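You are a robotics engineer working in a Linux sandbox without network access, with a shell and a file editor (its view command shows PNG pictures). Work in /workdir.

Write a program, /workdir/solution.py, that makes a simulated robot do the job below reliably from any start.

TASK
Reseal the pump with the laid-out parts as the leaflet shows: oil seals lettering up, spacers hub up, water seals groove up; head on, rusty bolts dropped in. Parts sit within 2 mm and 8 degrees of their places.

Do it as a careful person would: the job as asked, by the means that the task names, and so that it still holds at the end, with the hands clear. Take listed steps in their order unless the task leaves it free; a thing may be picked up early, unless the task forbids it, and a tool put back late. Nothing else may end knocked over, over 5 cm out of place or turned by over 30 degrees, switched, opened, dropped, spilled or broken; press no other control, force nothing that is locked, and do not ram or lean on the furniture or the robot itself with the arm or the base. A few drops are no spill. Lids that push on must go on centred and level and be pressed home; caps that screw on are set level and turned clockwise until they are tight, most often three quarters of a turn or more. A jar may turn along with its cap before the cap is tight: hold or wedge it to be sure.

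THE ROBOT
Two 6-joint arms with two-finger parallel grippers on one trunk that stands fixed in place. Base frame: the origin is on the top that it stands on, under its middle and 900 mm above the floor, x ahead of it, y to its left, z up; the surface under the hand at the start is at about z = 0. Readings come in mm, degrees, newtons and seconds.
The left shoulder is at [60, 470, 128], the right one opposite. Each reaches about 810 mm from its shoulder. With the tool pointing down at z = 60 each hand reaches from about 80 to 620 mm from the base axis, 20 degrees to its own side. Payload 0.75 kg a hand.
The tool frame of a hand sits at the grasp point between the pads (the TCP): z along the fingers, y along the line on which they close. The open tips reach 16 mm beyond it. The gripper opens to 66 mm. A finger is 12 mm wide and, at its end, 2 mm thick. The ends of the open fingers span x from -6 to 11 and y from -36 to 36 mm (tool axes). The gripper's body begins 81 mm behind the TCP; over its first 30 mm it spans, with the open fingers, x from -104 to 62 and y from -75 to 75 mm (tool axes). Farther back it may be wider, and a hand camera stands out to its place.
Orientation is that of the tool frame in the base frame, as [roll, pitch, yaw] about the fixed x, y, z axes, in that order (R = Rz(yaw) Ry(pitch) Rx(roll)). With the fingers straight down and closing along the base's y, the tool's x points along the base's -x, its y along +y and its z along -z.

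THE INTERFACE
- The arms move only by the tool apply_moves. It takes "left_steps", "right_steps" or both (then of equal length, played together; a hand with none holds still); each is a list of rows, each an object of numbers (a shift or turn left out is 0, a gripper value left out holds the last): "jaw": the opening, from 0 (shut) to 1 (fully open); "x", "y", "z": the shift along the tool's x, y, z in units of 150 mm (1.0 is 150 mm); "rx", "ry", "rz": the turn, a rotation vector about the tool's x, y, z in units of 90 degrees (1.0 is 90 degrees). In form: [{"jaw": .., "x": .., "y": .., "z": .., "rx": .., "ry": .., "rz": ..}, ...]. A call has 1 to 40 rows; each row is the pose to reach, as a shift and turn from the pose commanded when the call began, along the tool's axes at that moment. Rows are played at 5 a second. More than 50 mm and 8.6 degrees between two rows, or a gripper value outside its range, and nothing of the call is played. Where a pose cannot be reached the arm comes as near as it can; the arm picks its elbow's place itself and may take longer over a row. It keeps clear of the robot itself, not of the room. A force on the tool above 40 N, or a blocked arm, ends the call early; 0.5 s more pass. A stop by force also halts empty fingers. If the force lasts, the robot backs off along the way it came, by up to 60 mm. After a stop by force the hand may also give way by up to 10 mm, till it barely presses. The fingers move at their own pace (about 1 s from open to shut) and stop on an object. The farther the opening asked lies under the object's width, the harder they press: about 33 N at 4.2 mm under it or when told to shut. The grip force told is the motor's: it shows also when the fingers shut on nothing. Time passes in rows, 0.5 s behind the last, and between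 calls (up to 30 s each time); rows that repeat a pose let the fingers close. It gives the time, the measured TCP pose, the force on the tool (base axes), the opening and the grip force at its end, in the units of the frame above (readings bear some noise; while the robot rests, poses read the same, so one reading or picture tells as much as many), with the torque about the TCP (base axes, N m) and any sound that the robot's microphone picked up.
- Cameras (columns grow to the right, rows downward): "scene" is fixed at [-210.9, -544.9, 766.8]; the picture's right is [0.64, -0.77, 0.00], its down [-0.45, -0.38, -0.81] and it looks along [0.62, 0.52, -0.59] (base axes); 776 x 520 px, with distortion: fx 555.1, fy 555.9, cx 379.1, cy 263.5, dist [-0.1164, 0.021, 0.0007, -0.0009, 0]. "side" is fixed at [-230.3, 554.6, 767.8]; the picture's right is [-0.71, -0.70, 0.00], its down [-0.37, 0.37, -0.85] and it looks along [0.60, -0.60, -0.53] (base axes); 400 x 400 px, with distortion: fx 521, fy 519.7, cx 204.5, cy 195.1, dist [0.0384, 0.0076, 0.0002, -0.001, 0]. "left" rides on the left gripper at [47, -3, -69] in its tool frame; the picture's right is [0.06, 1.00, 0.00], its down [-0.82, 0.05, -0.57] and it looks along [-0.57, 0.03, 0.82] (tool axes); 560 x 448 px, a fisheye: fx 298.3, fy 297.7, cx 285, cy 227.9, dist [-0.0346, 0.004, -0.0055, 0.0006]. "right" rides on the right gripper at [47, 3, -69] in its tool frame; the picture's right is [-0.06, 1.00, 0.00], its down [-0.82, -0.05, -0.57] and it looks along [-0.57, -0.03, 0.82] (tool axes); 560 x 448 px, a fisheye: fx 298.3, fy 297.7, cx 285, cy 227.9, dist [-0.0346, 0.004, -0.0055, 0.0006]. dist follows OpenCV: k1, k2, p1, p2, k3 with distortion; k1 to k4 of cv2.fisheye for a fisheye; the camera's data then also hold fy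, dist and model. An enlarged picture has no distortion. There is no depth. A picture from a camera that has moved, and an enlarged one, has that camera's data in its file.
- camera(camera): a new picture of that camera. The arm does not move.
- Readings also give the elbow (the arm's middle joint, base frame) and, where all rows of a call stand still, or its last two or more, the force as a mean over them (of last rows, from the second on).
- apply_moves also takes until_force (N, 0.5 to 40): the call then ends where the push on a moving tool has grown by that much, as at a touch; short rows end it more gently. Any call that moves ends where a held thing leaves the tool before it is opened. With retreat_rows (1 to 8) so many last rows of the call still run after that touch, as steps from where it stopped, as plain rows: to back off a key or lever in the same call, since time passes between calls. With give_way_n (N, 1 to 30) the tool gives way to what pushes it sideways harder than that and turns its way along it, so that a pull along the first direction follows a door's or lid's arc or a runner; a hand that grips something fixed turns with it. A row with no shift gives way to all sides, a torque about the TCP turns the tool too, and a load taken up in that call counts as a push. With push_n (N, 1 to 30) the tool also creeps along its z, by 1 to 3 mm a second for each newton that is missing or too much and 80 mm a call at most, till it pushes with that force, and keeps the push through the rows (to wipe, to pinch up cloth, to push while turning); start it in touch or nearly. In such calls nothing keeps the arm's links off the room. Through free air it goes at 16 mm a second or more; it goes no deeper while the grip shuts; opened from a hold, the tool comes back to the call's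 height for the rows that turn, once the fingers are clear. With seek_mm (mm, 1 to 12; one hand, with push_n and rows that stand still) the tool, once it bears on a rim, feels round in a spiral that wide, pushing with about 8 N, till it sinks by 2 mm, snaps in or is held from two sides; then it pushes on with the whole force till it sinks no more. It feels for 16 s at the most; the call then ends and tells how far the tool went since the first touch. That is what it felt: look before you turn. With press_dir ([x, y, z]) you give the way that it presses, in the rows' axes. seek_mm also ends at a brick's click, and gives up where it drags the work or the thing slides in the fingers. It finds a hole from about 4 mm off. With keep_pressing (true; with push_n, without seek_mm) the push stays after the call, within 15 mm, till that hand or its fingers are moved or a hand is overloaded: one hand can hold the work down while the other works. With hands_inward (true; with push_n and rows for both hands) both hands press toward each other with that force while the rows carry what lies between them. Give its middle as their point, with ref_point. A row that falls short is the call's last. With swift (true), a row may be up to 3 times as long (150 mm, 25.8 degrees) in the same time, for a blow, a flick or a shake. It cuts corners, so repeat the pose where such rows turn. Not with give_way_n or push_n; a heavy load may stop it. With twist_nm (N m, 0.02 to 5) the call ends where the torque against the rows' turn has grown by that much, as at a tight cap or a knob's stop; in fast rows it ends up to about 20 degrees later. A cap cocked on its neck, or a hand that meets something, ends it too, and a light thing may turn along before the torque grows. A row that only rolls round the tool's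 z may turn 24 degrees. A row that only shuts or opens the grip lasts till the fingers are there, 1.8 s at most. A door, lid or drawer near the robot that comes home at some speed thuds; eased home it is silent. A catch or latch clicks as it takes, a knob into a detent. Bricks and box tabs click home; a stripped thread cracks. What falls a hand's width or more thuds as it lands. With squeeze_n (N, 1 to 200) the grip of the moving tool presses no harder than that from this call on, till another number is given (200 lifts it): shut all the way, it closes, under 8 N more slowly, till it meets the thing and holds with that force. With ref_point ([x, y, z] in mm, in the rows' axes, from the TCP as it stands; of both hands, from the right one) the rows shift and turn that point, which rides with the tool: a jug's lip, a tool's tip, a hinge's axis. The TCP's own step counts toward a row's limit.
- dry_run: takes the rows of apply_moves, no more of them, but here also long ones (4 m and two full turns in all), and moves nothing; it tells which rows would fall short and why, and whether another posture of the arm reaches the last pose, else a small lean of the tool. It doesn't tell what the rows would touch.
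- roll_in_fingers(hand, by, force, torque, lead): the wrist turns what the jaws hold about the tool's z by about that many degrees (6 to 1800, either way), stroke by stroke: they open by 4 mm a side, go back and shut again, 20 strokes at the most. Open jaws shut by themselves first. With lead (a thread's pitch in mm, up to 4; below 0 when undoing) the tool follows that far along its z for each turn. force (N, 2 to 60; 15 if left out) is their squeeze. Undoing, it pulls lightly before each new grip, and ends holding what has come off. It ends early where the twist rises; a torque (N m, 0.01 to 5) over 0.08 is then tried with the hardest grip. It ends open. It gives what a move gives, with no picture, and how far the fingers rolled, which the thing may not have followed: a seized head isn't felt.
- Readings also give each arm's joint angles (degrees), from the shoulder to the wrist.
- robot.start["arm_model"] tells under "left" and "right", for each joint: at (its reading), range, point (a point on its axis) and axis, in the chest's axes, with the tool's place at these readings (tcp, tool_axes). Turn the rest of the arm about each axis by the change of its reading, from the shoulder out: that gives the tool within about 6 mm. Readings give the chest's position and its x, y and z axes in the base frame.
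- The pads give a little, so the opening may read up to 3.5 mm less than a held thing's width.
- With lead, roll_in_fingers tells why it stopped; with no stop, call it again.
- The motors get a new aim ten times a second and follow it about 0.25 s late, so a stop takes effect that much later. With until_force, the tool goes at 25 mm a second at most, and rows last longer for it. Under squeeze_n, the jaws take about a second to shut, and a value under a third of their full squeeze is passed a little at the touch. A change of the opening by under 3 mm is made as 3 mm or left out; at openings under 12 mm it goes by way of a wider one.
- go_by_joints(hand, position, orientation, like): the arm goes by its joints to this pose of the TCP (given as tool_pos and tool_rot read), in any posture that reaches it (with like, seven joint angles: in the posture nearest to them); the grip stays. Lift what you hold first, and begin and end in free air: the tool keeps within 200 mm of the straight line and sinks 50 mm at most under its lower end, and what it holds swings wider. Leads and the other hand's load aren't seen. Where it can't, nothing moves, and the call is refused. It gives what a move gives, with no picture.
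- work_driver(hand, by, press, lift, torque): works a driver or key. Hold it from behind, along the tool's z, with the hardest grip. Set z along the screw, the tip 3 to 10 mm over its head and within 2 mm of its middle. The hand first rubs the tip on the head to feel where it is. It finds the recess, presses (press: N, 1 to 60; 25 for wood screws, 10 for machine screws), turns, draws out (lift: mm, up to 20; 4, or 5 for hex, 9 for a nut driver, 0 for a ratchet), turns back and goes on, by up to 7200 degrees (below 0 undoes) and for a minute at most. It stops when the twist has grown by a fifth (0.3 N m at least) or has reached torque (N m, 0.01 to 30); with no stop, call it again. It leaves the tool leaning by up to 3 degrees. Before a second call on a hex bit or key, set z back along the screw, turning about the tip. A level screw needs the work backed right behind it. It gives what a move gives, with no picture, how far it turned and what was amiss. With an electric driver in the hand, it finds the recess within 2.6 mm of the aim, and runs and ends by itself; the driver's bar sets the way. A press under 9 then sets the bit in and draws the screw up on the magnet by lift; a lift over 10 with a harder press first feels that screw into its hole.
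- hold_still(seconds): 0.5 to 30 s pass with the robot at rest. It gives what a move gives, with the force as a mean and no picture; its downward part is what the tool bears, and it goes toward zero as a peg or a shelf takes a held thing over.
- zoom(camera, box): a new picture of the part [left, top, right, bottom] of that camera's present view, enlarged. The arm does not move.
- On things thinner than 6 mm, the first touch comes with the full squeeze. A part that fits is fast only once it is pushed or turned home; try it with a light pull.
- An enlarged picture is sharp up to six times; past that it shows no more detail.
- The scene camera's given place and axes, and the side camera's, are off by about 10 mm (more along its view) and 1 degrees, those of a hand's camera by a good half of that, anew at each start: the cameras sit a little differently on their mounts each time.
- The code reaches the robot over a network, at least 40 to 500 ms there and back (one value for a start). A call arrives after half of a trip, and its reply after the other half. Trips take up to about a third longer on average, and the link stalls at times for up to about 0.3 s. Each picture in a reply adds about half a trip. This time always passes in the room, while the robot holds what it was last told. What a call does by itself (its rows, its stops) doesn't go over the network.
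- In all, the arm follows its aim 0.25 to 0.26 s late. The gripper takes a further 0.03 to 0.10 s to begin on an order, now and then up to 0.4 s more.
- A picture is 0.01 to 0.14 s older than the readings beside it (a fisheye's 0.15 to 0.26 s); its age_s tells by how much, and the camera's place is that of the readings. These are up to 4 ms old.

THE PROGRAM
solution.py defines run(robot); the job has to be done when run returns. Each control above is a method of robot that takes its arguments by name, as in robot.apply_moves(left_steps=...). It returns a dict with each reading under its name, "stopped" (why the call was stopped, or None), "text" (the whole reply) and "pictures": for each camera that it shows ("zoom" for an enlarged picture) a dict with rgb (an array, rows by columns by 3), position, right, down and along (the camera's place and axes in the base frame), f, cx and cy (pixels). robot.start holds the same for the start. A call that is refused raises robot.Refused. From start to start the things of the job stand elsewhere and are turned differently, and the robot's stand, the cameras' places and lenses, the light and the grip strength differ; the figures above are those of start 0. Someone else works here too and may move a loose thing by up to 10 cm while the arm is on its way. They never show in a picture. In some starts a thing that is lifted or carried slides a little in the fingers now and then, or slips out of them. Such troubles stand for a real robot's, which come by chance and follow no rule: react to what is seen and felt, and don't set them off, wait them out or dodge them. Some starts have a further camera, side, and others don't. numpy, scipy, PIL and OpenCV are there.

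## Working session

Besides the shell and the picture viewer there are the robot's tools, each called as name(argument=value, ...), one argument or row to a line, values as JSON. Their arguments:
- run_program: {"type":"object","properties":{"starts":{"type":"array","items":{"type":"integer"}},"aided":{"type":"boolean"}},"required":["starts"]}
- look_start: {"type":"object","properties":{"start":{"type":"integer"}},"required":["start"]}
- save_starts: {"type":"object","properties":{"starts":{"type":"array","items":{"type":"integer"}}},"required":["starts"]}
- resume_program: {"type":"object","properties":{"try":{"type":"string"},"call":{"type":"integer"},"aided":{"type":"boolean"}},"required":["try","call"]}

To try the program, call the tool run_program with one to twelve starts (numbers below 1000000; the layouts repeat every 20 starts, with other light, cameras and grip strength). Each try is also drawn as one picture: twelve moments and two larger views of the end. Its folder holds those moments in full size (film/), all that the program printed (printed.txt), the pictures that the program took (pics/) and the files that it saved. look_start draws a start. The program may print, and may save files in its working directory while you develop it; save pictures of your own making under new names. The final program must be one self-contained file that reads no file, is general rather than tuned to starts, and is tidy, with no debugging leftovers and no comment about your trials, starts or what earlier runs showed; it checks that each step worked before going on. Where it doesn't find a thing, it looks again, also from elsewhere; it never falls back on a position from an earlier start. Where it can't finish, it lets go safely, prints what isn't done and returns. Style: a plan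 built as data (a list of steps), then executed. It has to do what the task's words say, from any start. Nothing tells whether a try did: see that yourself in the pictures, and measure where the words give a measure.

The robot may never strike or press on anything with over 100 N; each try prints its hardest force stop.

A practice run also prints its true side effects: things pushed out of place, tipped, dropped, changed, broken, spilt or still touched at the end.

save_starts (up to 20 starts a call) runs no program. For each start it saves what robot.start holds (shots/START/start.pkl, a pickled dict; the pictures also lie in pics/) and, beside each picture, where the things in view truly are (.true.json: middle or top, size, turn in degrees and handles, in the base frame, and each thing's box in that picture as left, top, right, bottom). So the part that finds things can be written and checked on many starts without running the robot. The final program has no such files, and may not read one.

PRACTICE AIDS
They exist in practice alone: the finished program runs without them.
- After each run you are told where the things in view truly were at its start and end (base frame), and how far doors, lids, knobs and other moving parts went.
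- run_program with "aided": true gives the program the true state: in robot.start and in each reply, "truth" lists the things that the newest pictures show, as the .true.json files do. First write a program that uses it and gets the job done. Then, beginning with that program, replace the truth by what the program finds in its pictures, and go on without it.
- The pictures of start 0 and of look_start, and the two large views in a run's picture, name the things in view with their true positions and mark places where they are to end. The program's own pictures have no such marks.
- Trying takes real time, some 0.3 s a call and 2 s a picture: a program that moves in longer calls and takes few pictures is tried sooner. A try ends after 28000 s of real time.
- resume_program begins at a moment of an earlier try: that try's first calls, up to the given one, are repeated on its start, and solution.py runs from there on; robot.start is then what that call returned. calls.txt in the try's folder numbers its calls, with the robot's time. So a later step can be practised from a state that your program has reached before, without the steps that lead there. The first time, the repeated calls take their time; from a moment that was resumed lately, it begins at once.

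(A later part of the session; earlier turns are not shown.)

```bash
cd /workdir; nproc; free -g; cat dev/multi.py; cat dev/sub.py; for s in 20 33; do echo == $s; sed -n '/STEP bolt 0/,$p' runs/027_start$s/out.txt | cut -c1-170 | head -70; done
```

```text
2
               total        used        free      shared  buff/cache   available
Mem:               3           0           3           0           0           3
Swap:              0           0           0
import sys; sys.path.insert(0,'/workdir/dev')
from devlib import *
import cv2
cols,sc=int(sys.argv[1]),float(sys.argv[2]); ims=[]
for a in sys.argv[3:]:
    run,sel=a.split(':'); L=readlog(run); ns=[]
    for s in sel.split(','):
        b=s.split('-'); ns+=range(int(b[0]),min(int(b[-1])+1,len(L)))
    for n in ns:
        if L[n][2].get('pictures') and n:
            im=gam(list(dec(L[n][2])['pictures'].values())[0]['rgb']).copy()
            im=cv2.copyMakeBorder(im,0,max(0,560-im.shape[0]),0,max(0,560-im.shape[1]),0)[:560,:560].copy()
            cv2.putText(im,run.split('start')[1]+':'+str(n),(8,34),0,1.2,(0,80,255),3); ims.append(im)
show(ims,'/tmp/m.png',cols,sc)
def sub(f,a,b):
    f='/workdir/dev/src/'+f.replace('.py','')+'.py'; s=open(f).read(); assert s.count(a)==1,(s.count(a),a); open(f,'w').write(s.replace(a,b))
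def redef(f,name,text):
    """replace a def (function or method) by new text"""
    import re
    f='/workdir/dev/src/'+f.replace('.py','')+'.py'; L=open(f).read().split('\n')
    i=[k for k,l in enumerate(L) if re.match(r'\s*def %s\('%name,l)]; assert len(i)==1,(name,i); i=i[0]
    ind=len(L[i])-len(L[i].lstrip()); j=i+1
    while j<len(L) and (not L[j].strip() or len(L[j])-len(L[j].lstrip())>ind): j+=1
    while not L[j-1].strip(): j-=1
    open(f,'w').write('\n'.join(L[:i]+(text.strip('\n').split('\n') if text.strip() else [])+L[j+(not text.strip()):]))
== 20
[110] === STEP bolt 0 t 241 real 492 cpu 28
[112] relocate bolt [214.07   1.34   5.82] [ 0.05 -0.93  0.83] 87.10 0.82
[115] down [ 1.16 -2.88 -0.28] left 236.35 0 0
[118] hold bolt [4.64 0.3  9.87] [-0.26 -0.2  -0.32] 9.71 0.89 jaw 8.90
[121] put down [227.32  10.18   3.48] [ 1.41 -1.75 -3.45]
[126] relocate bolt [225.06   8.63   4.21] [-2.26 -1.55  0.73] 87.82 0.61
[132] down [0.22 0.18 1.3 ] left -148.89 -35 0
[135] hold bolt [ 4.8   0.45 13.72] [-0.12 -0.05  0.11] 0.75 0.51 jaw 8.90
[138] hold bolt [ 4.85  0.3  13.61] [ 0.04 -0.15 -0.11] 0.10 0.63 jaw 8.90
[138] boss [0.32 0.78 0.02] 0.68 aside 31.08 [ 27.22  42.08  48.89  43.48 115.85  66.1 ]
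[146] tip [0. 0. 0.] [ 1.07 -0.88 -1.44]
[151] tip [0. 0. 0.] [ 0.83 -0.62 -1.37]
[154] tip [0.9 0.  0. ] [ 0.51 -0.86 -1.41]
[163] tip [0.28 0.86 0.  ] [ 0.31  0.04 -1.62]
[172] tip [-0.73  0.53  0.  ] [-0.39 -0.41 -1.67]
[181] tip [-0.73 -0.53  0.  ] [ 0.04 -1.83 -1.42]
[190] tip [ 0.28 -0.86  0.  ] [ 1.88 -1.91 -1.55]
[195] hold bolt [ 5.    0.37 13.62] [0.15 0.07 0.02] 5.44 0.60 jaw 8.90
[195] boss [0.41 0.84 0.03] 0.65 aside 31.14 [ 27.47  42.18  48.38  43.47 116.22  66.2 ]
[197] tip [0. 0. 0.] [ 0.68 -0.18 -1.69]
[206] tip [0. 0. 0.] [ 0.96  0.02 -1.57]
[209] tip [0.9 0.  0. ] [-0.18 -1.06 -1.74]
[214] tip [0.28 0.86 0.  ] [ 0.6  -0.41 -1.7 ]
[218] tip [-0.73  0.53  0.  ] [-1.26 -0.1  -1.9 ]
[227] tip [-0.73 -0.53  0.  ] [-0.49 -1.75 -1.85]
[236] tip [ 0.28 -0.86  0.  ] [ 0.58 -0.88 -1.93]
[241] hold bolt [ 5.17  0.37 13.83] [ 0.17 -0.01  0.2 ] 7.13 0.63 jaw 8.90
[243] put down [242.68 122.61   3.48] [ 2.35 -2.62  0.92]
[247] relocate bolt [240.87 122.88   4.14] [-1.81  0.27  0.66] 86.69 0.66
[251] down [-0.12 -0.55  0.55] left -1.03 -35 0
[254] hold bolt [ 4.45  0.05 12.52] [ 0.   -0.45 -0.43] 12.48 0.53 jaw 8.90
[254] FAILED Failed('the hand cannot hold a bolt over its hole')
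[256] === STEP bolt 1 t 479 real 952 cpu 31
[258] relocate bolt [241.86 118.95   4.5 ] [ 0.99 -3.93  0.36] 86.41 0.68
[264] down [-0.63 -1.23 -0.14] left -1.62 -35 0
[267] hold bolt [ 4.52  0.94 12.59] [ 0.33  0.44 -0.33] 2.17 0.46 jaw 8.90
[269] put down [219.43 120.24   3.48] [ 1.6  -0.25 -1.01]
[273] relocate bolt [221.47 120.33   4.25] [2.05 0.1  0.77] 86.65 0.68
[276] down [-0.18 -2.4   0.45] left 0.54 -35 0
[279] hold bolt [ 3.19  0.77 14.21] [-1.15  0.27  1.04] 1.86 0.55 jaw 8.90
[281] hold bolt [ 3.32  0.21 13.83] [ 0.12 -0.57 -0.37] 1.34 0.65 jaw 8.90
[281] boss [-0.21  1.12  0.03] 0.58 aside 31.48 [ 16.18  32.09  65.86  36.26 118.26  51.91]
[283] tip [0. 0. 0.] [ -0.23   0.35 -10.97]
[285] deep [  0.8   -0.22 -12.92]
[288] RESULT bolt [-0.87  0.07 12.05] 0.69
[288] === STEP bolt 2 t 529 real 1042 cpu 33
[290] relocate bolt [261.86 -20.68   5.42] [-2.16 -0.68  0.43] 86.46 0.65
[294] down [-0.64 -1.62 -0.31] left 1.95 -35 0
[297] hold bolt [ 4.11  0.36 12.33] [ 0.3  -0.14 -0.13] 0.41 0.66 jaw 8.90
[300] hold bolt [ 4.25  0.29 11.94] [ 0.13 -0.06 -0.39] 0.22 0.65 jaw 8.90
[300] boss [-0.35 -0.14  0.02] 0.53 aside -159.35 [ 67.44  12.73  95.65 -58.59  76.27 -77.09]
[308] tip [0. 0. 0.] [-1.18 -0.21 -9.98]
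[310] deep [ -0.46  -0.79 -11.53]
[313] RESULT bolt [-0.86  0.12 12.19] 0.64
[313] === STEP bolt 3 t 575 real 1127 cpu 34
[316] relocate bolt [367.29   7.95   4.79] [ 1.31 -0.05 -0.2 ] 87.09 0.81
[319] down [-1.17  0.11 -0.06] left 0.15 -10 0
[322] hold bolt [ 1.97  0.29 10.22] [-0.03 -0.21 -0.65] 10.29 0.85 jaw 8.90
[324] put down [355.39  26.08   3.48] [-0.03  1.36 -1.78]
[329] relocate bolt [354.61  27.64   4.03] [-0.78  1.57  0.55] 87.27 0.63
[333] down [-0.12 -1.68  0.09] left 31.34 -35 0
[336] hold bolt [ 2.81  0.5  13.65] [-0.98 -0.    0.54] 2.08 0.65 jaw 8.90
[339] hold bolt [ 2.97  0.38 13.34] [ 0.16 -0.12 -0.31] 1.02 0.71 jaw 8.90
[339] boss [-0.81  0.18  0.02] 0.71 aside -159.47 [ 58.75  -4.72 117.01 -60.08  66.67 -79.37]
[347] tip [0. 0. 0.] [-0.66 -0.01 -7.87]
[349] deep [ -0.02  -0.68 -10.87]
[352] RESULT bolt [-1.01  0.08  2.22] 0.73
[352] === STEP bolt 4 t 655 real 1257 cpu 35
[355] relocate bolt [221.3  -87.77   4.59] [-0.95 -0.63 -0.4 ] 85.99 0.62
[360] down [0.68 0.82 0.02] right 108.14 -5 0
== 33
[122] === STEP bolt 0 t 286 real 544 cpu 26
[124] relocate bolt [230.16  48.81   4.98] [-3.07 -1.3  -0.01] 86.82 0.68
[131] down [-0.6  -0.05  0.01] left 81.64 -35 0
[134] hold bolt [ 3.75  0.88 13.06] [-0.94  0.38  0.67] 0.46 0.62 jaw 8.80
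[134] FAILED Failed('the hand cannot hold a bolt over its hole')
[136] === STEP bolt 1 t 308 real 577 cpu 26
[138] relocate bolt [231.65  50.8    4.75] [ 1.5   1.99 -0.22] 86.95 0.68
[140] down [ 1.12 -1.21  0.22] left 81.65 -35 0
[143] hold bolt [ 2.12  0.56 14.59] [-1.79  0.06  1.26] 0.96 0.51 jaw 9.00
[145] hold bolt [ 2.11  0.94 14.69] [-0.01  0.39  0.1 ] 1.05 0.61 jaw 9.00
[145] boss [-0.01  0.73  0.02] 0.51 aside 49.66 [  5.33  21.03  82.09  41.   108.32  60.8 ]
[150] tip [0. 0. 0.] [ 0.44 -0.92 -0.99]
[154] tip [0. 0. 0.] [-0.28 -0.89 -1.17]
[161] tip [0.9 0.  0. ] [ 2.26 -0.06 -0.99]
[166] tip [0.28 0.86 0.  ] [ 0.92 -0.61 -1.24]
[174] tip [-0.73  0.53  0.  ] [ 0.36 -0.72 -1.26]
[183] tip [-0.73 -0.53  0.  ] [-0.19 -1.65 -1.4 ]
[190] tip [ 0.28 -0.86  0.  ] [ 1.34 -1.33 -1.38]
[195] hold bolt [ 2.67  1.24 15.64] [0.56 0.3  0.94] 11.66 0.52 jaw 9.00
[195] boss [0.16 1.05 0.03] 0.51 aside 49.71 [  5.55  20.91  82.37  40.13 107.72  60.28]
[203] tip [0. 0. 0.] [ 0.41  0.03 -1.47]
[208] tip [0. 0. 0.] [ 1.31 -0.16 -1.56]
[211] tip [0.9 0.  0. ] [ 1.   -0.84 -1.61]
[219] tip [0.28 0.86 0.  ] [ 1.53  0.02 -1.4 ]
[224] tip [-0.73  0.53  0.  ] [-0.03  0.16 -1.68]
[233] tip [-0.73 -0.53  0.  ] [-0.67 -0.29 -1.68]
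[241] tip [ 0.28 -0.86  0.  ] [ 0.87 -1.68 -1.79]
[244] FAILED Failed('the hand cannot hold a bolt over its hole')
[246] === STEP bolt 2 t 468 real 914 cpu 28
[248] relocate bolt [234.83  99.4    4.87] [ 3.18 48.59  0.12] 87.01 0.12
[248] LOST the bolt is not where it lay
[290] spacers []
[290] stock [[head [393.51 258.89 104.62]] [water seal [ 380.95 -245.13    0.88]] [water seal [383.08 119.6    1.32]] [water seal [ 231.46 -157.28    0.8 ]] [oil seal [39
[292] relocate bolt [285.5   53.7    5.04] [-3.62  0.92  0.05] 87.17 0.67
[294] down [ 0.39 -2.25  0.03] left -5.36 -35 0
[297] hold bolt [ 3.72  0.8  12.98] [-1.42  0.3   0.9 ] 0.51 0.68 jaw 9.00
[300] hold bolt [ 3.66  0.72 13.11] [-0.06 -0.08  0.13] 0.13 0.65 jaw 9.00
[300] boss [ 0.19 -3.    0.03] 0.56 aside -149.78 [ 62.46   8.51 101.11 -53.36  81.26 -68.92]
[308] tip [0. 0. 0.] [ 2.04 -0.36  0.08]
[317] tip [0. 0. 0.] [ 1.42 -0.49  0.14]
[323] tip [0.9 0.  0. ] [ 2.11 -0.46 -0.28]
[328] tip [0.28 0.86 0.  ] [ 2.69  1.09 -0.36]
[337] tip [-0.73  0.53  0.  ] [ 2.04  0.33 -0.97]
[341] tip [-0.73 -0.53  0.  ] [-1.59 -0.72 -6.57]
[343] deep [ -1.19  -1.65 -12.96]
[346] RESULT bolt [-0.32 -1.15  2.11] 0.33
[346] === STEP bolt 3 t 652 real 1242 cpu 38
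[348] relocate bolt [216.99 -12.21   4.42] [-1.48 -1.61 -0.57] 86.80 0.79
[354] down [ 0.62 -0.97  0.76] left 255.49 0 0
[357] hold bolt [ 5.28  1.08 10.64] [ 0.2   0.58 -0.6 ] 8.99 0.62 jaw 8.80
[359] put down [216.86 -11.94   3.05] [-0.15 -3.66 -2.6 ]
[364] relocate bolt [216.14 -14.1    3.48] [-0.72 -2.17  0.43] 87.77 0.64
[367] down [-0.42 -0.62  1.71] left -148.68 -35 0
[370] hold bolt [ 5.23  0.69 14.06] [-0.68  0.19  0.35] 0.26 0.56 jaw 9.00
[372] hold bolt [ 5.42  0.92 14.05] [ 0.2   0.23 -0.02] 3.63 0.73 jaw 9.00
[372] boss [ 0.23 -3.39  0.03] 0.60 aside -150.20 [ 53.17  -7.8  121.96 -57.04  71.46 -70.16]
[377] tip [0. 0. 0.] [ 1.16 -0.05 -2.71]
[381] tip [0. 0. 0.] [ 0.98  0.25 -2.76]
[388] tip [0.9 0.  0. ] [ 2.25 -0.73 -2.62]
[397] tip [0.28 0.86 0.  ] [ 1.49  0.32 -2.98]
[406] tip [-0.73  0.53  0.  ] [-1.91  0.31 -7.16]
[408] deep [ -0.96  -0.55 -10.89]
[411] RESULT bolt [-0.32 -1.24  2.  ] 0.31
[411] === STEP bolt 4 t 758 real 1422 cpu 40
[414] relocate bolt [380.97  56.72   3.39] [ 1.    0.72 -1.6 ] 86.97 0.84
[417] down [ 1.32 -1.41  0.71] left -0.85 0 0
[420] hold bolt [ 3.69  0.72 11.09] [-0.58  0.22 -0.12] 7.13 0.96 jaw 8.80
[423] put down [339.33  73.16   3.05] [ 1.73 -1.24 -1.81]
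[428] relocate bolt [340.76  75.47   3.56] [1.43 2.31 0.52] 87.80 0.58
[433] down [ 0.25 -2.27  1.27] left -0.19 -35 0
```

```bash
cd /workdir; cut -c1-200 runs/027_start36/out.txt | tail -60
```

```text
[166] pump beside head [-0.05 -0.02  0.12] [-0.01 -0.    0.06] 0.74 [1.00 1.00 0.20 0.50 1.00]
[171] over pump [ 0.22 -0.66 24.97] [-1.79 -1.74 -0.31] [11.50 -7.10 -12.50]
[177] over pump [ 0.04 -0.25 10.93] [-0.3  -0.54 -0.55] [-3.80 2.40 3.30]
[178] over pump [ 0.42 -2.28  4.95] [ 0.09  0.46 -0.54] [-12.60 8.90 10.70]
[180] over pump [ 4.01 -3.69  4.88] [-1.19 -0.76  0.16] [1.10 -1.80 16.00]
[182] over pump [ 3.2  -3.77  4.77] [-1.29 -0.86  0.17] [-3.00 0.30 13.10]
[184] over pump [ 3.12 -3.99  4.89] [-1.2  -0.66  0.05] [0.40 -1.10 16.40]
[191] head [378.36 218.65  85.87] [-10.64   9.    -0.65] -177.90 0.49 5.34 [0.11 1.00 0.46 0.70 0.40 0.58 0.29]
[193] head [386.11 214.61  85.81] [-2.89  4.95 -0.72] -6.84 0.54 3.24 [1.00 0.24 0.62 0.38 0.23 0.59 0.55]
[193] RESULT head [-0.16  0.42  4.76] [ 0.08 -0.01 -7.62]
[200] took head left 25.50 [1.03 0.82 0.54]
[201] lifted [ 2.72 -1.16 30.81] [ 36.2   10.18  88.6    5.69  76.18 -62.3 ] [4.40 -2.90 -20.30] 25.50
[203] head in hand [ 1.34  1.03 -2.82] [ 0.56  0.23 -0.84] 0.54 [0.62 0.26 0.54 0.47 1.00 0.51 0.51]
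[203] pump beside head [ 0.17 -0.07  0.31] [-0.   -0.    0.06] 0.61 [1.00 1.00 0.02 0.04 1.00]
[211] over pump [ 1.1  -0.23 24.7 ] [-1.81 -2.   -1.1 ] [10.40 -7.20 -12.70]
[218] over pump [-0.58  0.23  9.19] [-0.33 -0.2  -1.77] [1.10 -1.20 -1.40]
[219] over pump [-0.27 -0.98  4.56] [-0.14  0.3  -2.04] [-11.90 7.20 11.40]
[221] over pump [ 2.17 -2.48  4.68] [-0.88 -0.47  0.05] [-4.00 2.10 14.50]
[223] over pump [ 2.54 -3.26  4.13] [-1.18 -0.58  0.26] [-0.80 -0.30 15.30]
[225] over pump [ 2.54 -3.56  4.23] [-1.18 -0.58  0.16] [1.20 -0.80 14.70]
[232] head [390.52 210.83  85.3 ] [ 2.26  0.95 -0.31] -6.09 0.54 8.66 [0.22 0.44 0.49 1.00 0.58 0.52 0.56]
[234] head [395.69 208.76  85.92] [ 7.43 -1.12  0.31] -3.37 0.47 4.80 [0.73 0.58 0.28 0.52 0.36 0.48 0.43]
[234] RESULT head [ 4.21 -3.41  4.25] [ 0.04 -0.04 -6.87]
[242] took head left 25.50 [-0.74 -1.72  0.72]
[243] lifted [ 3.82 -1.46 30.6 ] [ 36.49  11.67  86.66   5.89  77.26 -61.92] [5.40 -5.60 -18.40] 25.50
[245] head in hand [-0.22  0.09 -0.63] [0.57 0.76 0.88] 0.46 [0.15 0.38 0.07 0.25 0.38 0.51 0.75]
[245] pump beside head [-0.21 -0.02  0.17] [-0.01 -0.    0.08] 0.79 [0.96 1.00 0.00 1.00 1.00]
[250] over pump [ 0.79 -0.18 25.17] [-1.7  -1.63 -0.74] [10.30 -7.80 -15.10]
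[257] over pump [-0.01 -3.08 10.39] [-1.27 -0.03 -1.38] [3.40 -2.50 -2.90]
[258] over pump [ 0.01 -3.9   6.31] [-0.65  0.55 -1.86] [-10.60 7.70 10.70]
[260] over pump [ 4.95 -2.96  6.23] [-1.27 -1.17 -0.24] [2.10 -1.10 16.20]
[262] over pump [ 4.75 -3.24  6.13] [-1.27 -1.18 -0.14] [1.90 -1.10 17.30]
[264] over pump [ 3.75 -3.35  5.72] [-1.38 -1.07 -0.36] [-1.40 1.40 15.50]
[271] head [386.68 224.82  87.64] [-3.52 14.32  0.28] 3.27 0.46 2.78 [0.64 0.23 0.71 0.29 0.15 0.46 0.54]
[273] head [394.41 220.02  86.13] [ 4.21  9.52 -1.22] 3.03 0.54 28.85 [1.00 0.15 0.65 0.45 0.67 0.62 0.39]
[273] RESULT head [8.22 5.72 5.09] [ 0.07 -0.02  2.25]
[278] took head left 25.20 [-0.72 -4.81  1.16]
[279] lifted [ 4.17  2.82 30.45] [ 35.24  10.32  88.46   5.29  76.63 -54.04] [3.60 -3.50 -19.80] 24.90
[281] head in hand [-0.57 -1.49 -0.88] [ 0.08  0.04 -0.45] 0.43 [0.17 0.39 0.49 0.31 0.47 0.47 0.44]
[281] pump beside head [-0.13 -0.28  0.23] [-0.   -0.    0.06] 0.83 [1.00 1.00 0.17 1.00 1.00]
[287] over pump [ 0.52 -0.52 25.75] [-1.72 -1.89 -0.6 ] [9.20 -7.40 -13.70]
[291] over pump [0.22 0.02 9.86] [-0.93  0.03 -1.35] [-6.80 5.50 -8.90]
[292] over pump [1.58 0.05 5.14] [-0.43  0.63 -1.72] [-12.70 10.60 10.10]
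[294] over pump [ 5.45 -2.19  5.3 ] [-1.23 -1.29 -0.51] [0.50 0.60 15.30]
[296] over pump [ 5.92 -2.2   5.58] [-1.43 -1.28 -0.51] [-2.00 2.70 12.70]
[298] over pump [ 6.07 -1.88  5.66] [-1.63 -1.58 -0.37] [-4.20 2.40 9.70]
[305] head [389.98 211.03  88.02] [-1.83 -0.86  1.45] 6.60 0.55 20.57 [0.37 0.60 1.00 0.14 0.72 0.61 0.42]
[307] head [388.6  211.92  85.37] [-3.2   0.02 -1.2 ] 7.05 0.60 25.96 [1.00 0.31 0.35 0.25 0.54 0.66 0.66]
[307] RESULT head [ 2.3  -2.3   4.32] [0.09 0.   6.27]
[314] took head left 25.50 [ 1.38 -1.59  1.31]
[315] lifted [ 2.28 -0.38 30.24] [ 36.82  10.29  88.76   4.9   75.66 -49.13] [6.10 -5.10 -18.50] 25.50
[317] head in hand [-0.28 -0.09 -0.36] [ 0.54  0.46 -0.47] 0.46 [0.19 0.52 0.18 0.24 0.66 0.48 0.61]
[317] pump beside head [-0.18 -0.27  0.23] [-0.   -0.    0.06] 0.80 [1.00 1.00 0.01 1.00 1.00]
[324] over pump [ 0.65 -0.13 23.25] [-1.76 -1.97 -1.51] [9.70 -8.70 -13.40]
[326] over pump [0.21 0.1  8.52] [-0.74 -0.49 -1.93] [-2.10 1.90 -8.00]
[327] over pump [ 1.05 -1.06  6.27] [-0.44 -0.08 -2.58] [-10.40 9.00 10.50]
[329] over pump [ 3.44 -3.29  6.32] [-1.21 -1.13 -0.75] [-0.30 0.80 17.90]
[331] over pump [ 3.41 -3.29  6.6 ] [-1.42 -1.11 -0.85] [-0.40 1.20 18.10]
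[333] over pump [ 3.34 -3.49  6.82] [-1.21 -1.12 -0.85] [-0.80 0.60 18.00]
[338] FAILED Failed('the head does not sit on the pump')
```

```bash
cd /workdir; cut -c1-200 runs/027_start36/out.txt | sed -n '1,75p' | grep -v inspect | head -64; python dev/multi.py 4 0.7 027_start36:166,179,183,191,193,203,220,232
```

```text
[0] === STEP head 0 t 0 real 0 cpu 1
[44] spacers [[0.52 [421.  73.   0.]] [0.40 [341. -70.   0.]] [0.37 [ 336. -246.    0.]]]
[46] pump [386.38 214.15  81.  ] 0.79 0.95 [1.00 0.92 1.00 0.95 1.00 0.92]
[48] pump [386.27 214.19  81.05] 0.78 0.94 [1.00 0.92 1.00 0.74 1.00 0.96]
[61] stock [[head [564.5 -33.5  24. ]] [water seal [366.02  83.65   1.73]] [water seal [471.03  93.81   1.58]] [water seal [ 268.5  -156.55    2.17]] [oil seal [435.5  -46.61   1.73]] [oil seal [510.2
[63] head [565.39 -34.13   0.25] [ 0.89 -0.63  0.25] -99.32 0.93 8.15 [1.00 1.00 0.00 0.00 0.00 0.80 0.98]
[65] head [565.35 -34.26   0.01] [ 0.85 -0.76  0.01] -99.42 0.92 8.50 [1.00 1.00 0.00 0.00 0.00 0.82 0.93]
[65] RESULT head [ 175.79 -250.66  -80.88] [  -0.02   -0.01 -100.1 ]
[65] hop right 26 44 -90 [ 43.57  56.33  36.87 -13.98  64.54  55.  ]
[74] took head right 26.70 [-1.94  1.04 -2.4 ]
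[75] STOPPED stopped in row 5 (right hand): the force on the tool passed its limit at 40 N (the readings are from after the stop); the commanded pose is now the measured one
[76] lifted 5.10 [ 43.44  56.08  35.92 -13.97  65.34  53.94] [10.50 11.70 -12.60] 25.20
[77] lifted 23.27 [ 43.41  56.22  32.14 -13.09  68.61  52.65] [-7.80 -7.60 -12.50] 24.90
[80] swung [149.7   62.32  36.42] [ 87.65  55.08  31.72 -22.48 107.68 136.56] [-0.80 -8.40 -10.90] 24.90
[81] STOPPED stopped in row 3 (right hand): the force on the tool passed its limit at 40 N (the readings are from after the stop); the commanded pose is now the measured one
[82] set down 24.80 [ 87.65  55.95  32.09 -21.26 107.61 136.27] [-0.30 -14.50 -14.80]
[83] STOPPED stopped in row 3 (right hand): the force on the tool passed its limit at 40 N (the readings are from after the stop); the commanded pose is now the measured one
[84] set down 12.81 [ 87.65  56.41  33.48 -20.26 107.09 136.71] [-0.60 -5.90 -13.80]
[85] set down 0.34 [ 87.46  56.01  36.54 -20.07 103.93 137.05] [1.10 25.70 5.20]
[90] head [145.63  59.03  -0.89] [ 2.41  1.76 -1.14] -149.08 0.95 48.00 [1.00 1.00 1.00 1.00 1.00 0.88 1.00]
[90] RESULT head [-242.67 -151.81  -82.22] [   0.08   -0.03 -149.86]
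[97] took head left 25.50 [ 0.68  0.07 -0.62]
[98] lifted [-0.27 -2.68 31.94] [79.18 14.03 99.97 -0.22 58.14 19.13] [0.20 -3.50 -21.90] 25.50
[100] head in hand [-0.12  1.03 -2.32] [4.06 0.18 0.62] 0.53 [1.00 0.32 1.00 0.26 0.34 0.42 0.64]
[100] pump beside head [-1.01  0.22  0.2 ] [ 0.   -0.   -0.01] 0.78 [1.00 1.00 0.92 0.00 1.00]
[103] over pump [ 0.22 -0.38 23.39] [-1.43 -1.66 -0.25] [14.00 -11.10 -10.80]
[108] over pump [-0.04 -0.67  7.44] [-0.31 -0.37 -0.51] [-8.30 5.10 -10.90]
[109] over pump [ 0.25 -1.58  5.19] [-0.01  0.04 -1.02] [-10.90 7.00 12.30]
[111] over pump [ 4.73 -3.78  5.72] [-1.23 -1.15 -0.39] [1.40 -2.20 16.60]
[113] over pump [ 5.41 -2.99  6.51] [-1.43 -1.25 -0.19] [1.40 -1.80 16.50]
[115] over pump [ 5.59 -3.4   7.  ] [-1.54 -1.24 -0.29] [-0.40 1.30 16.80]
[122] head [389.63 211.97  85.03] [-0.11  1.38 -3.53] 4.37 0.68 11.40 [0.54 1.00 0.34 1.00 0.42 0.73 0.65]
[124] head [387.57 214.22  86.92] [-2.17  3.63 -1.64] -175.30 0.60 2.35 [0.49 1.00 0.75 0.42 0.15 0.57 0.66]
[124] RESULT head [ 3.33 -2.26  3.98] [0.01 0.   3.59]
[132] took head left 25.50 [0.51 1.16 2.73]
[133] lifted [ 2.56 -0.45 29.93] [ 36.77  11.11  87.99   4.49  75.7  -50.77] [3.70 -3.10 -20.20] 25.50
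[135] head in hand [ 0.51 -0.3  -1.94] [-1.04  0.21 -0.15] 0.47 [0.22 1.00 0.20 0.41 0.43 0.49 0.46]
[135] pump beside head [-0.02 -0.09  0.23] [-0.01 -0.    0.08] 0.75 [1.00 1.00 0.18 0.54 1.00]
[140] over pump [ 1.03 -0.75 24.89] [-1.62 -1.84 -0.5 ] [13.60 -10.40 -10.70]
[141] over pump [ 0.2  -0.02 10.77] [-0.51 -0.26 -0.48] [-6.60 3.50 -8.60]
[142] over pump [ 0.1  -0.66  7.31] [-0.01  0.43 -0.54] [-8.20 5.40 15.50]
[144] over pump [ 4.04 -3.57  6.3 ] [-1.31 -0.77  0.06] [-1.30 0.10 16.20]
[146] over pump [ 4.1  -3.76  6.16] [-1.52 -0.96 -0.02] [1.30 -1.30 16.70]
[148] over pump [ 3.43 -5.13  5.76] [-1.51 -0.86 -0.03] [1.80 -2.00 15.80]
[155] head [389.53 213.54  87.36] [ 1.02  4.91 -0.3 ] -5.76 0.59 43.46 [0.43 0.43 0.40 0.39 1.00 0.63 0.61]
[157] head [390.37 214.9   85.85] [ 1.86  6.27 -1.81] -5.56 0.58 48.00 [0.51 0.45 0.33 0.50 1.00 0.62 0.52]
[157] RESULT head [ 3.25 -0.69  6.31] [ 0.04 -0.01 -6.54]
[163] took head left 25.50 [ 0.14 -0.34  1.63]
[164] lifted [ 2.48 -1.07 30.53] [ 36.28  11.02  87.37   5.69  77.08 -61.1 ] [4.30 -4.30 -19.40] 25.50
[166] head in hand [-0.15 -1.68 -2.06] [-1.73  0.65 -0.87] 0.47 [0.24 0.22 0.13 0.25 0.44 0.55 0.70]
[166] pump beside head [-0.05 -0.02  0.12] [-0.01 -0.    0.06] 0.74 [1.00 1.00 0.20 0.50 1.00]
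[171] over pump [ 0.22 -0.66 24.97] [-1.79 -1.74 -0.31] [11.50 -7.10 -12.50]
[177] over pump [ 0.04 -0.25 10.93] [-0.3  -0.54 -0.55] [-3.80 2.40 3.30]
[178] over pump [ 0.42 -2.28  4.95] [ 0.09  0.46 -0.54] [-12.60 8.90 10.70]
[180] over pump [ 4.01 -3.69  4.88] [-1.19 -0.76  0.16] [1.10 -1.80 16.00]
[182] over pump [ 3.2  -3.77  4.77] [-1.29 -0.86  0.17] [-3.00 0.30 13.10]
[184] over pump [ 3.12 -3.99  4.89] [-1.2  -0.66  0.05] [0.40 -1.10 16.40]
[191] head [378.36 218.65  85.87] [-10.64   9.    -0.65] -177.90 0.49 5.34 [0.11 1.00 0.46 0.70 0.40 0.58 0.29]
[193] head [386.11 214.61  85.81] [-2.89  4.95 -0.72] -6.84 0.54 3.24 [1.00 0.24 0.62 0.38 0.23 0.59 0.55]
[193] RESULT head [-0.16  0.42  4.76] [ 0.08 -0.01 -7.62]
[200] took head left 25.50 [1.03 0.82 0.54]
[201] lifted [ 2.72 -1.16 30.81] [ 36.2   10.18  88.6    5.69  76.18 -62.3 ] [4.40 -2.90 -20.30] 25.50
[203] head in hand [ 1.34  1.03 -2.82] [ 0.56  0.23 -0.84] 0.54 [0.62 0.26 0.54 0.47 1.00 0.51 0.51]
[203] pump beside head [ 0.17 -0.07  0.31] [-0.   -0.    0.06] 0.61 [1.00 1.00 0.02 0.04 1.00]
```

View /tmp/m.png

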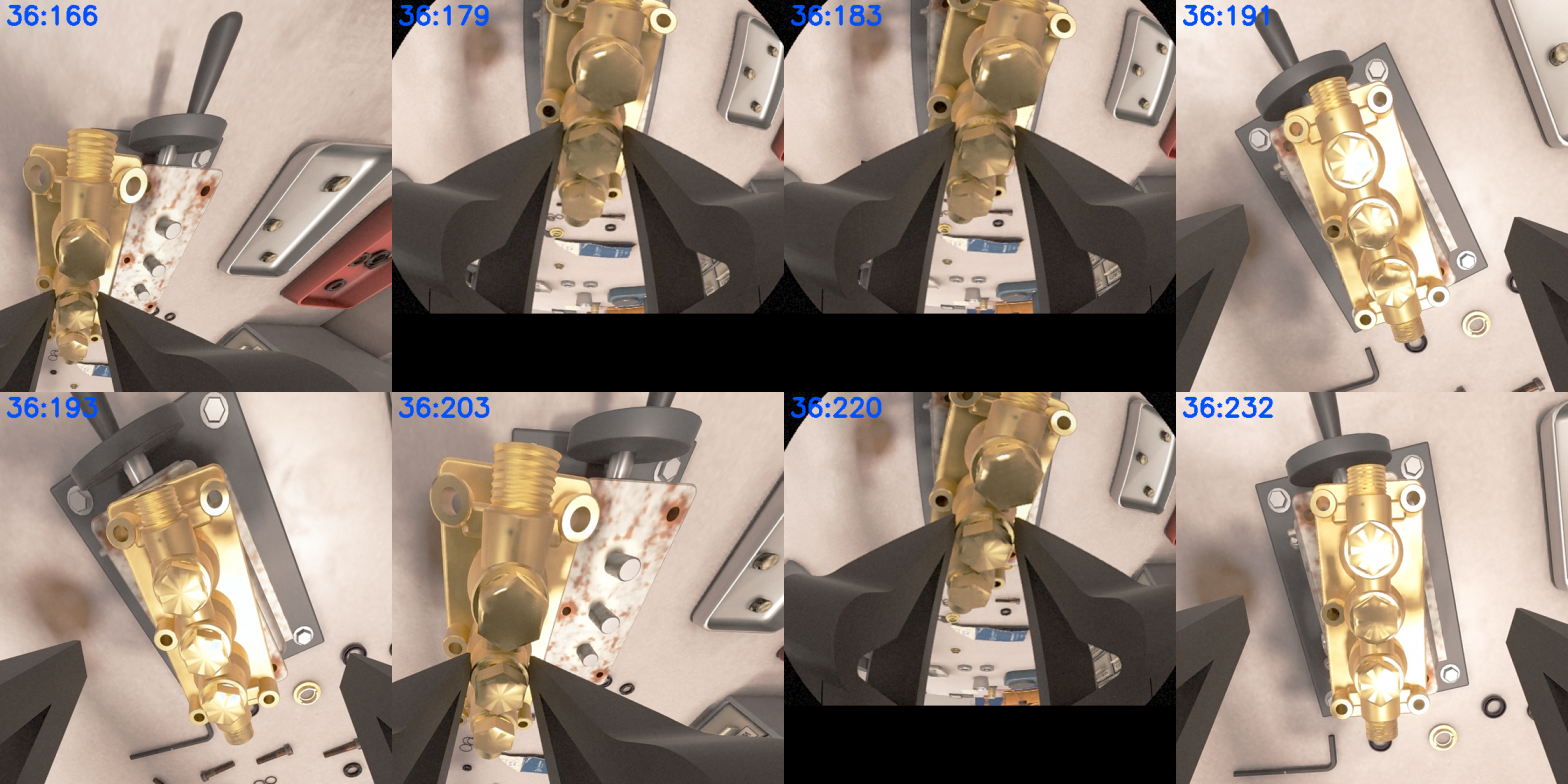

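```bash
cd /workdir; for s in 22 23 24 25 26; do echo == $s; sed -n '/STEP head 0/,$p' runs/027_start$s/out.txt | grep -E "head|over|boss|RESULT|STEP" | cut -c1-150 | head -24; done
```

```text
== 22
[473] === STEP head 0 t 929 real 1670 cpu 56
[475] head [548.17 -22.71   0.69] [-0.33 -1.21  0.69] 59.62 0.64 22.00 [1.00 0.47 0.92 0.35 0.33 0.47 0.87]
[475] RESULT head [ 156.86 -231.89  -83.54] [-0.07  0.21 59.57]
[480] took head left 25.50 [-1.48  0.98  0.94]
[490] head [177.91  65.21   1.09] [-2.14 -3.55  0.4 ] 167.59 0.96 37.60 [1.00 1.00 1.00 1.00 1.00 0.91 0.96]
[490] RESULT head [-213.33 -143.68  -83.06] [ -0.07   0.16 167.54]
[495] took head left 25.50 [1.27 0.55 0.02]
[499] head in hand [-0.26  0.31  0.06] [-0.22 -0.2   0.13] 0.77 [1.00 0.92 1.00 1.00 0.75 0.71 0.59]
[499] pump beside head [-0.51  0.28 -0.02] [ 0.   -0.    0.02] 0.80 [1.00 1.00 1.00 0.00 1.00]
[507] over pump [ 0.6  -0.51 27.13] [-2.17 -2.39  0.38] [8.40 -8.40 -11.70]
[509] over pump [ 0.48  0.12 14.06] [-0.91 -1.06  0.21] [-4.00 2.40 -3.40]
[510] over pump [ 1.25 -0.39 10.85] [-0.23 -0.45  0.05] [-11.40 9.10 14.50]
[512] over pump [ 0.67 -1.55  3.48] [-0.51 -0.65  0.2 ] [0.90 -2.10 14.90]
[514] over pump [ 1.56 -2.5   3.38] [-0.72 -0.98 -0.51] [1.40 -2.90 14.20]
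[516] over pump [ 1.38 -2.7   3.5 ] [-0.82 -0.88 -0.3 ] [1.40 -4.10 15.00]
[523] head [390.97 208.85  84.61] [-0.71  2.35 -3.88] -0.21 0.95 45.43 [1.00 1.00 1.00 1.00 1.00 0.91 0.91]
[523] RESULT head [-0.08  0.04 -0.13] [-0.1   0.01 -0.25]
[523] === STEP bolt 0 t 1055 real 2002 cpu 58
[568] FAILED Failed('the hand cannot hold a bolt over its hole')
[570] === STEP bolt 1 t 1139 real 2108 cpu 60
[593] === STEP bolt 2 t 1178 real 2163 cpu 62
[638] stock [[oil seal [390.85 179.03  87.34]] [head [390.95 208.83 108.61]] [water seal [391.2  178.63  99.85]] [water seal [391.16 208.39  99.79]] [
[649] boss [ 0.03 -1.15  0.01] 0.68 aside -150.80 [ 67.29  16.88  90.15 -55.35  84.64 -70.21]
[708] boss [-0.27 -0.91  0.03] 1.00 aside -150.90 [ 67.19  16.82  91.3  -56.05  83.85 -69.27]
== 23
[382] === STEP head 0 t 745 real 1388 cpu 46
[384] head [476.57  48.95  -2.75] [ 0.07 -1.55 -2.75] 119.44 1.00 42.53 [1.00 1.00 1.00 1.00 1.00 1.00 0.99]
[384] RESULT head [  91.42 -160.45  -83.47] [ -0.07   0.03 119.71]
[393] took head left 26.90 [-0.17  0.85 -1.07]
[405] head [179.65  55.76  -0.34] [0.79 1.56 2.41] 167.91 0.96 48.00 [1.00 1.00 1.00 1.00 1.00 0.92 0.97]
[405] RESULT head [-205.53 -155.04  -81.5 ] [ -0.24   0.08 168.18]
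[411] took head left 25.30 [-0.45  0.32 -1.33]
[415] head in hand [-0.47  0.62 -3.56] [-0.16  0.08  0.76] 0.86 [1.00 0.88 1.00 0.82 1.00 0.80 0.83]
[415] pump beside head [-0.76  0.61 -1.04] [-0.    0.01  0.02] 1.00 [1.00 1.00 1.00 1.00 1.00]
[419] over pump [ 0.23 -0.41 24.52] [-1.85 -2.11  0.13] [6.10 -5.90 -14.70]
[422] over pump [ 0.38 -0.11 10.66] [-0.77 -0.89 -0.  ] [-3.70 3.30 -6.10]
[423] over pump [ 0.76 -1.    2.6 ] [-0.28 -0.28 -0.16] [-7.90 5.50 9.10]
[425] over pump [ 1.31 -1.77  3.07] [-0.88 -0.88 -0.51] [1.00 -0.70 16.10]
[427] over pump [ 1.53 -2.18  3.68] [-0.78 -0.68 -0.49] [-0.60 -0.70 15.90]
[429] over pump [ 1.72 -2.67  4.07] [-0.98 -0.88 -0.51] [1.20 -2.30 16.10]
[436] head [386.5  209.16  79.95] [-0.18  1.97 -4.64] -0.16 0.98 45.70 [1.00 1.00 1.00 1.00 1.00 0.98 0.95]
[436] RESULT head [ 0.47 -0.6  -1.02] [-0.02 -0.1   0.11]
[436] === STEP bolt 0 t 880 real 1750 cpu 51
[461] boss [0.93 0.13 0.01] 0.68 aside 39.97 [ 24.29  33.86  61.98  48.18 105.28  70.62]
[511] boss [ 0.78 -0.02  0.01] 0.68 aside 40.04 [ 24.58  33.57  62.21  48.19 105.17  70.61]
[565] boss [ 0.76 -0.12  0.01] 0.69 aside 40.33 [ 24.14  33.93  62.31  49.46 105.31  70.36]
[573] RESULT bolt [-0.31  0.35 11.16] 0.55
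[573] === STEP bolt 1 t 1096 real 2113 cpu 54
[585] boss [ 0.69 -0.18  0.01] 0.71 aside 21.01 [ 16.67  34.05  61.65  36.09 123.    47.37]
== 24
[384] === STEP head 0 t 750 real 1355 cpu 47
[386] head [485.73  39.72  -2.35] [-0.77 -0.78 -2.35] 89.94 0.96 48.00 [1.00 1.00 1.00 1.00 1.00 0.99 0.85]
[386] RESULT head [  98.6  -221.01  -82.2 ] [-0.07 -0.06 90.  ]
[393] took head left 25.20 [ 0.52  0.25 -0.12]
[402] head [162.31  83.03  -0.2 ] [0.15 0.43 2.15] 175.62 0.98 48.00 [1.00 1.00 1.00 1.00 1.00 0.96 0.99]
[402] RESULT head [-224.87 -178.03  -80.4 ] [ -0.07   0.1  175.68]
[407] took head left 25.20 [0.58 0.44 0.61]
[411] head in hand [-0.18  0.7  -0.01] [ 0.11 -0.42 -0.12] 0.77 [1.00 0.67 0.96 1.00 0.79 0.72 0.65]
[411] pump beside head [-0.91 -0.53 -0.12] [ 0.   -0.    0.02] 0.93 [1.00 1.00 0.92 0.75 1.00]
[419] over pump [ 1.12  0.14 26.09] [-1.71 -2.59  0.06] [11.40 -7.20 -12.10]
[421] over pump [ 0.32 -0.5  10.91] [-0.78 -0.85  0.13] [-5.00 2.40 -8.10]
[422] over pump [ 2.14 -0.58  6.83] [-0.3  -0.34  0.16] [-7.70 5.30 11.90]
[424] over pump [2.66 1.68 4.72] [-0.58 -0.84  0.32] [0.10 1.60 18.40]
[426] over pump [ 1.47 -1.33  0.03] [-0.39 -0.64  0.22] [2.00 -2.70 12.10]
[432] head [387.4  260.    79.47] [-0.6   1.1  -0.69] -0.12 0.95 47.33 [1.00 1.00 1.00 1.00 1.00 0.89 0.96]
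[432] RESULT head [-0.04 -0.76 -0.69] [-0.07 -0.01 -0.06]
[432] === STEP bolt 0 t 866 real 1633 cpu 49
[441] boss [0.77 0.3  0.01] 0.50 aside 11.39 [ 26.88  36.28  50.62  28.73 121.65  47.38]
[453] RESULT bolt [ 1.04 -0.96 13.96] 0.30
[453] === STEP bolt 1 t 902 real 1697 cpu 50
[479] === STEP bolt 2 t 955 real 1770 cpu 52
[524] stock [[oil seal [387.32 260.58  82.37]] [oil seal [387.45 230.21  82.18]] [head [387.42 260.01 103.47]] [water seal [387.64 290.06  94.96]] [wa
[551] boss [-0.06 -2.31  0.01] 0.50 aside -170.12 [ 59.69  -2.14 111.18 -49.13  61.59 -87.49]
[593] RESULT bolt [-0.66 -0.4   1.3 ] 0.63
== 25
[355] === STEP head 0 t 678 real 1197 cpu 39
[358] head [546.37 -39.96   1.01] [-0.13  1.54  1.01] -96.51 0.94 18.66 [1.00 1.00 1.00 0.00 1.00 0.94 0.88]
[358] RESULT head [ 149.77 -252.38  -81.55] [  0.14  -0.09 -96.63]
[367] took head right 30.50 [ 5.13 -2.3   7.28]
[370] LOST the head is not in the fingers
[411] stock [[water seal [396.3  241.85  97.49]] [water seal [396.08 181.97  97.13]] [water seal [396.2  211.63  96.74]] [oil seal [396.07 241.28  83.
[414] head [546.23 -39.96   1.13] [0.5  0.17 0.04] -95.90 0.92 22.57 [1.00 1.00 1.00 0.00 1.00 0.94 0.82]
[414] RESULT head [ 149.63 -252.38  -81.42] [  0.06  -0.06 -96.02]
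[421] took head right 26.60 [-0.36 -0.29 -1.43]
[431] head [161.29 127.05  -2.15] [ 1.15  0.84 -3.28] -105.49 0.98 47.10 [1.00 1.00 1.00 1.00 1.00 0.97 0.96]
[431] RESULT head [-234.97  -84.61  -85.11] [   0.08   -0.09 -105.61]
[440] took head left 26.60 [0.5  0.11 0.68]
[443] head in hand [-0.12 -0.95  1.44] [ 0.23 -0.1  -0.09] 0.76 [1.00 1.00 0.81 0.94 0.58 0.71 0.64]
[443] pump beside head [-0.28 -0.39 -0.17] [-0.    0.    0.02] 0.45 [0.00 1.00 0.27 0.00 1.00]
[447] over pump [ 0.62 -0.19 24.1 ] [-1.62 -2.67 -0.12] [8.70 -5.70 -13.50]
[449] over pump [ 0.45 -0.   11.11] [-0.55 -1.44 -0.3 ] [-4.00 3.30 -6.90]
[450] over pump [ 1.31 -1.51  7.05] [-0.47 -0.74 -0.18] [-11.60 9.00 11.00]
[452] over pump [ 1.54 -0.38 -0.68] [-0.59 -0.64  0.03] [-1.60 1.80 7.40]
[458] head [396.85 211.54  81.56] [-0.73  0.13 -0.18] 0.04 0.97 40.00 [1.00 1.00 1.00 1.00 1.00 0.97 0.92]
[458] RESULT head [ 0.64 -0.64 -1.03] [ 0.03 -0.04 -0.07]
[458] === STEP bolt 0 t 917 real 1648 cpu 57
[482] boss [-0.57  0.32  0.01] 0.72 aside 29.83 [ 24.38  42.11  47.68  50.28 118.21  68.48]
[494] RESULT bolt [ 0.2   1.51 15.65] 0.79
[494] === STEP bolt 1 t 987 real 1743 cpu 59
== 26
[401] === STEP head 0 t 820 real 1453 cpu 50
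[403] head [547.69   6.14   0.96] [1.19 1.64 0.96] 8.74 0.96 24.00 [0.00 1.00 1.00 1.00 1.00 0.91 0.96]
[403] RESULT head [ 158.38 -195.88  -81.92] [-0.03 -0.03  9.6 ]
[409] took head left 26.30 [-2.26 -0.31 -0.37]
[419] head [159.89  49.73   0.25] [ 0.08 -1.23 -0.71] -120.79 0.95 39.26 [1.00 1.00 1.00 1.00 1.00 1.00 0.80]
[419] RESULT head [-230.03 -158.12  -82.8 ] [  -0.01   -0.15 -119.93]
[424] took head left 25.60 [0.77 1.12 1.76]
[427] head in hand [-0.85 -0.59 -0.01] [ 0.12 -0.19 -0.09] 0.80 [1.00 0.67 1.00 1.00 0.83 0.80 0.65]
[427] pump beside head [-0.89 -0.34 -0.98] [-0.    0.    0.06] 0.97 [1.00 1.00 1.00 0.83 1.00]
[432] over pump [ 0.81 -0.49 25.24] [-2.03 -2.41  0.22] [10.20 -9.00 -12.70]
[433] over pump [ 0.2   0.16 11.29] [-0.87 -0.95  0.26] [-6.10 6.30 -10.40]
[434] over pump [-0.59  0.44  0.42] [0.07 0.11 0.19] [-10.30 7.20 0.40]
[440] head [391.07 204.09  82.26] [ 0.26 -0.25 -0.42] -0.57 0.97 46.00 [1.00 1.00 1.00 1.00 1.00 0.97 0.95]
[440] RESULT head [-1.22 -0.17 -0.98] [-0.02 -0.03  0.29]
[440] === STEP bolt 0 t 912 real 1621 cpu 52
[466] boss [-0.2   0.05  0.01] 0.76 aside 29.20 [ 25.9   42.47  46.88  46.51 118.6   67.18]
[474] RESULT bolt [-0.    1.07 13.7 ] 0.73
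[474] === STEP bolt 1 t 981 real 1737 cpu 53
[498] boss [-0.05  0.42  0.01] 0.75 aside 39.28 [ 13.38  26.83  73.29  39.6  111.39  55.42]
[571] boss [-0.1   0.13  0.01] 0.71 aside 40.71 [ 12.65  27.35  73.41  41.61 111.67  55.26]
[615] RESULT bolt [-0.2   0.27  1.83] 0.24
[615] === STEP bolt 2 t 1236 real 2119 cpu 57
[627] === STEP bolt 3 t 1262 real 2148 cpu 59
[641] === STEP bolt 4 t 1283 real 2176 cpu 60
```

```bash
cd /workdir; python dev/multi.py 4 0.7 027_start20:135,138,146,195,254,283,288,300,308,313,339,352
```

```text
(no output)
```

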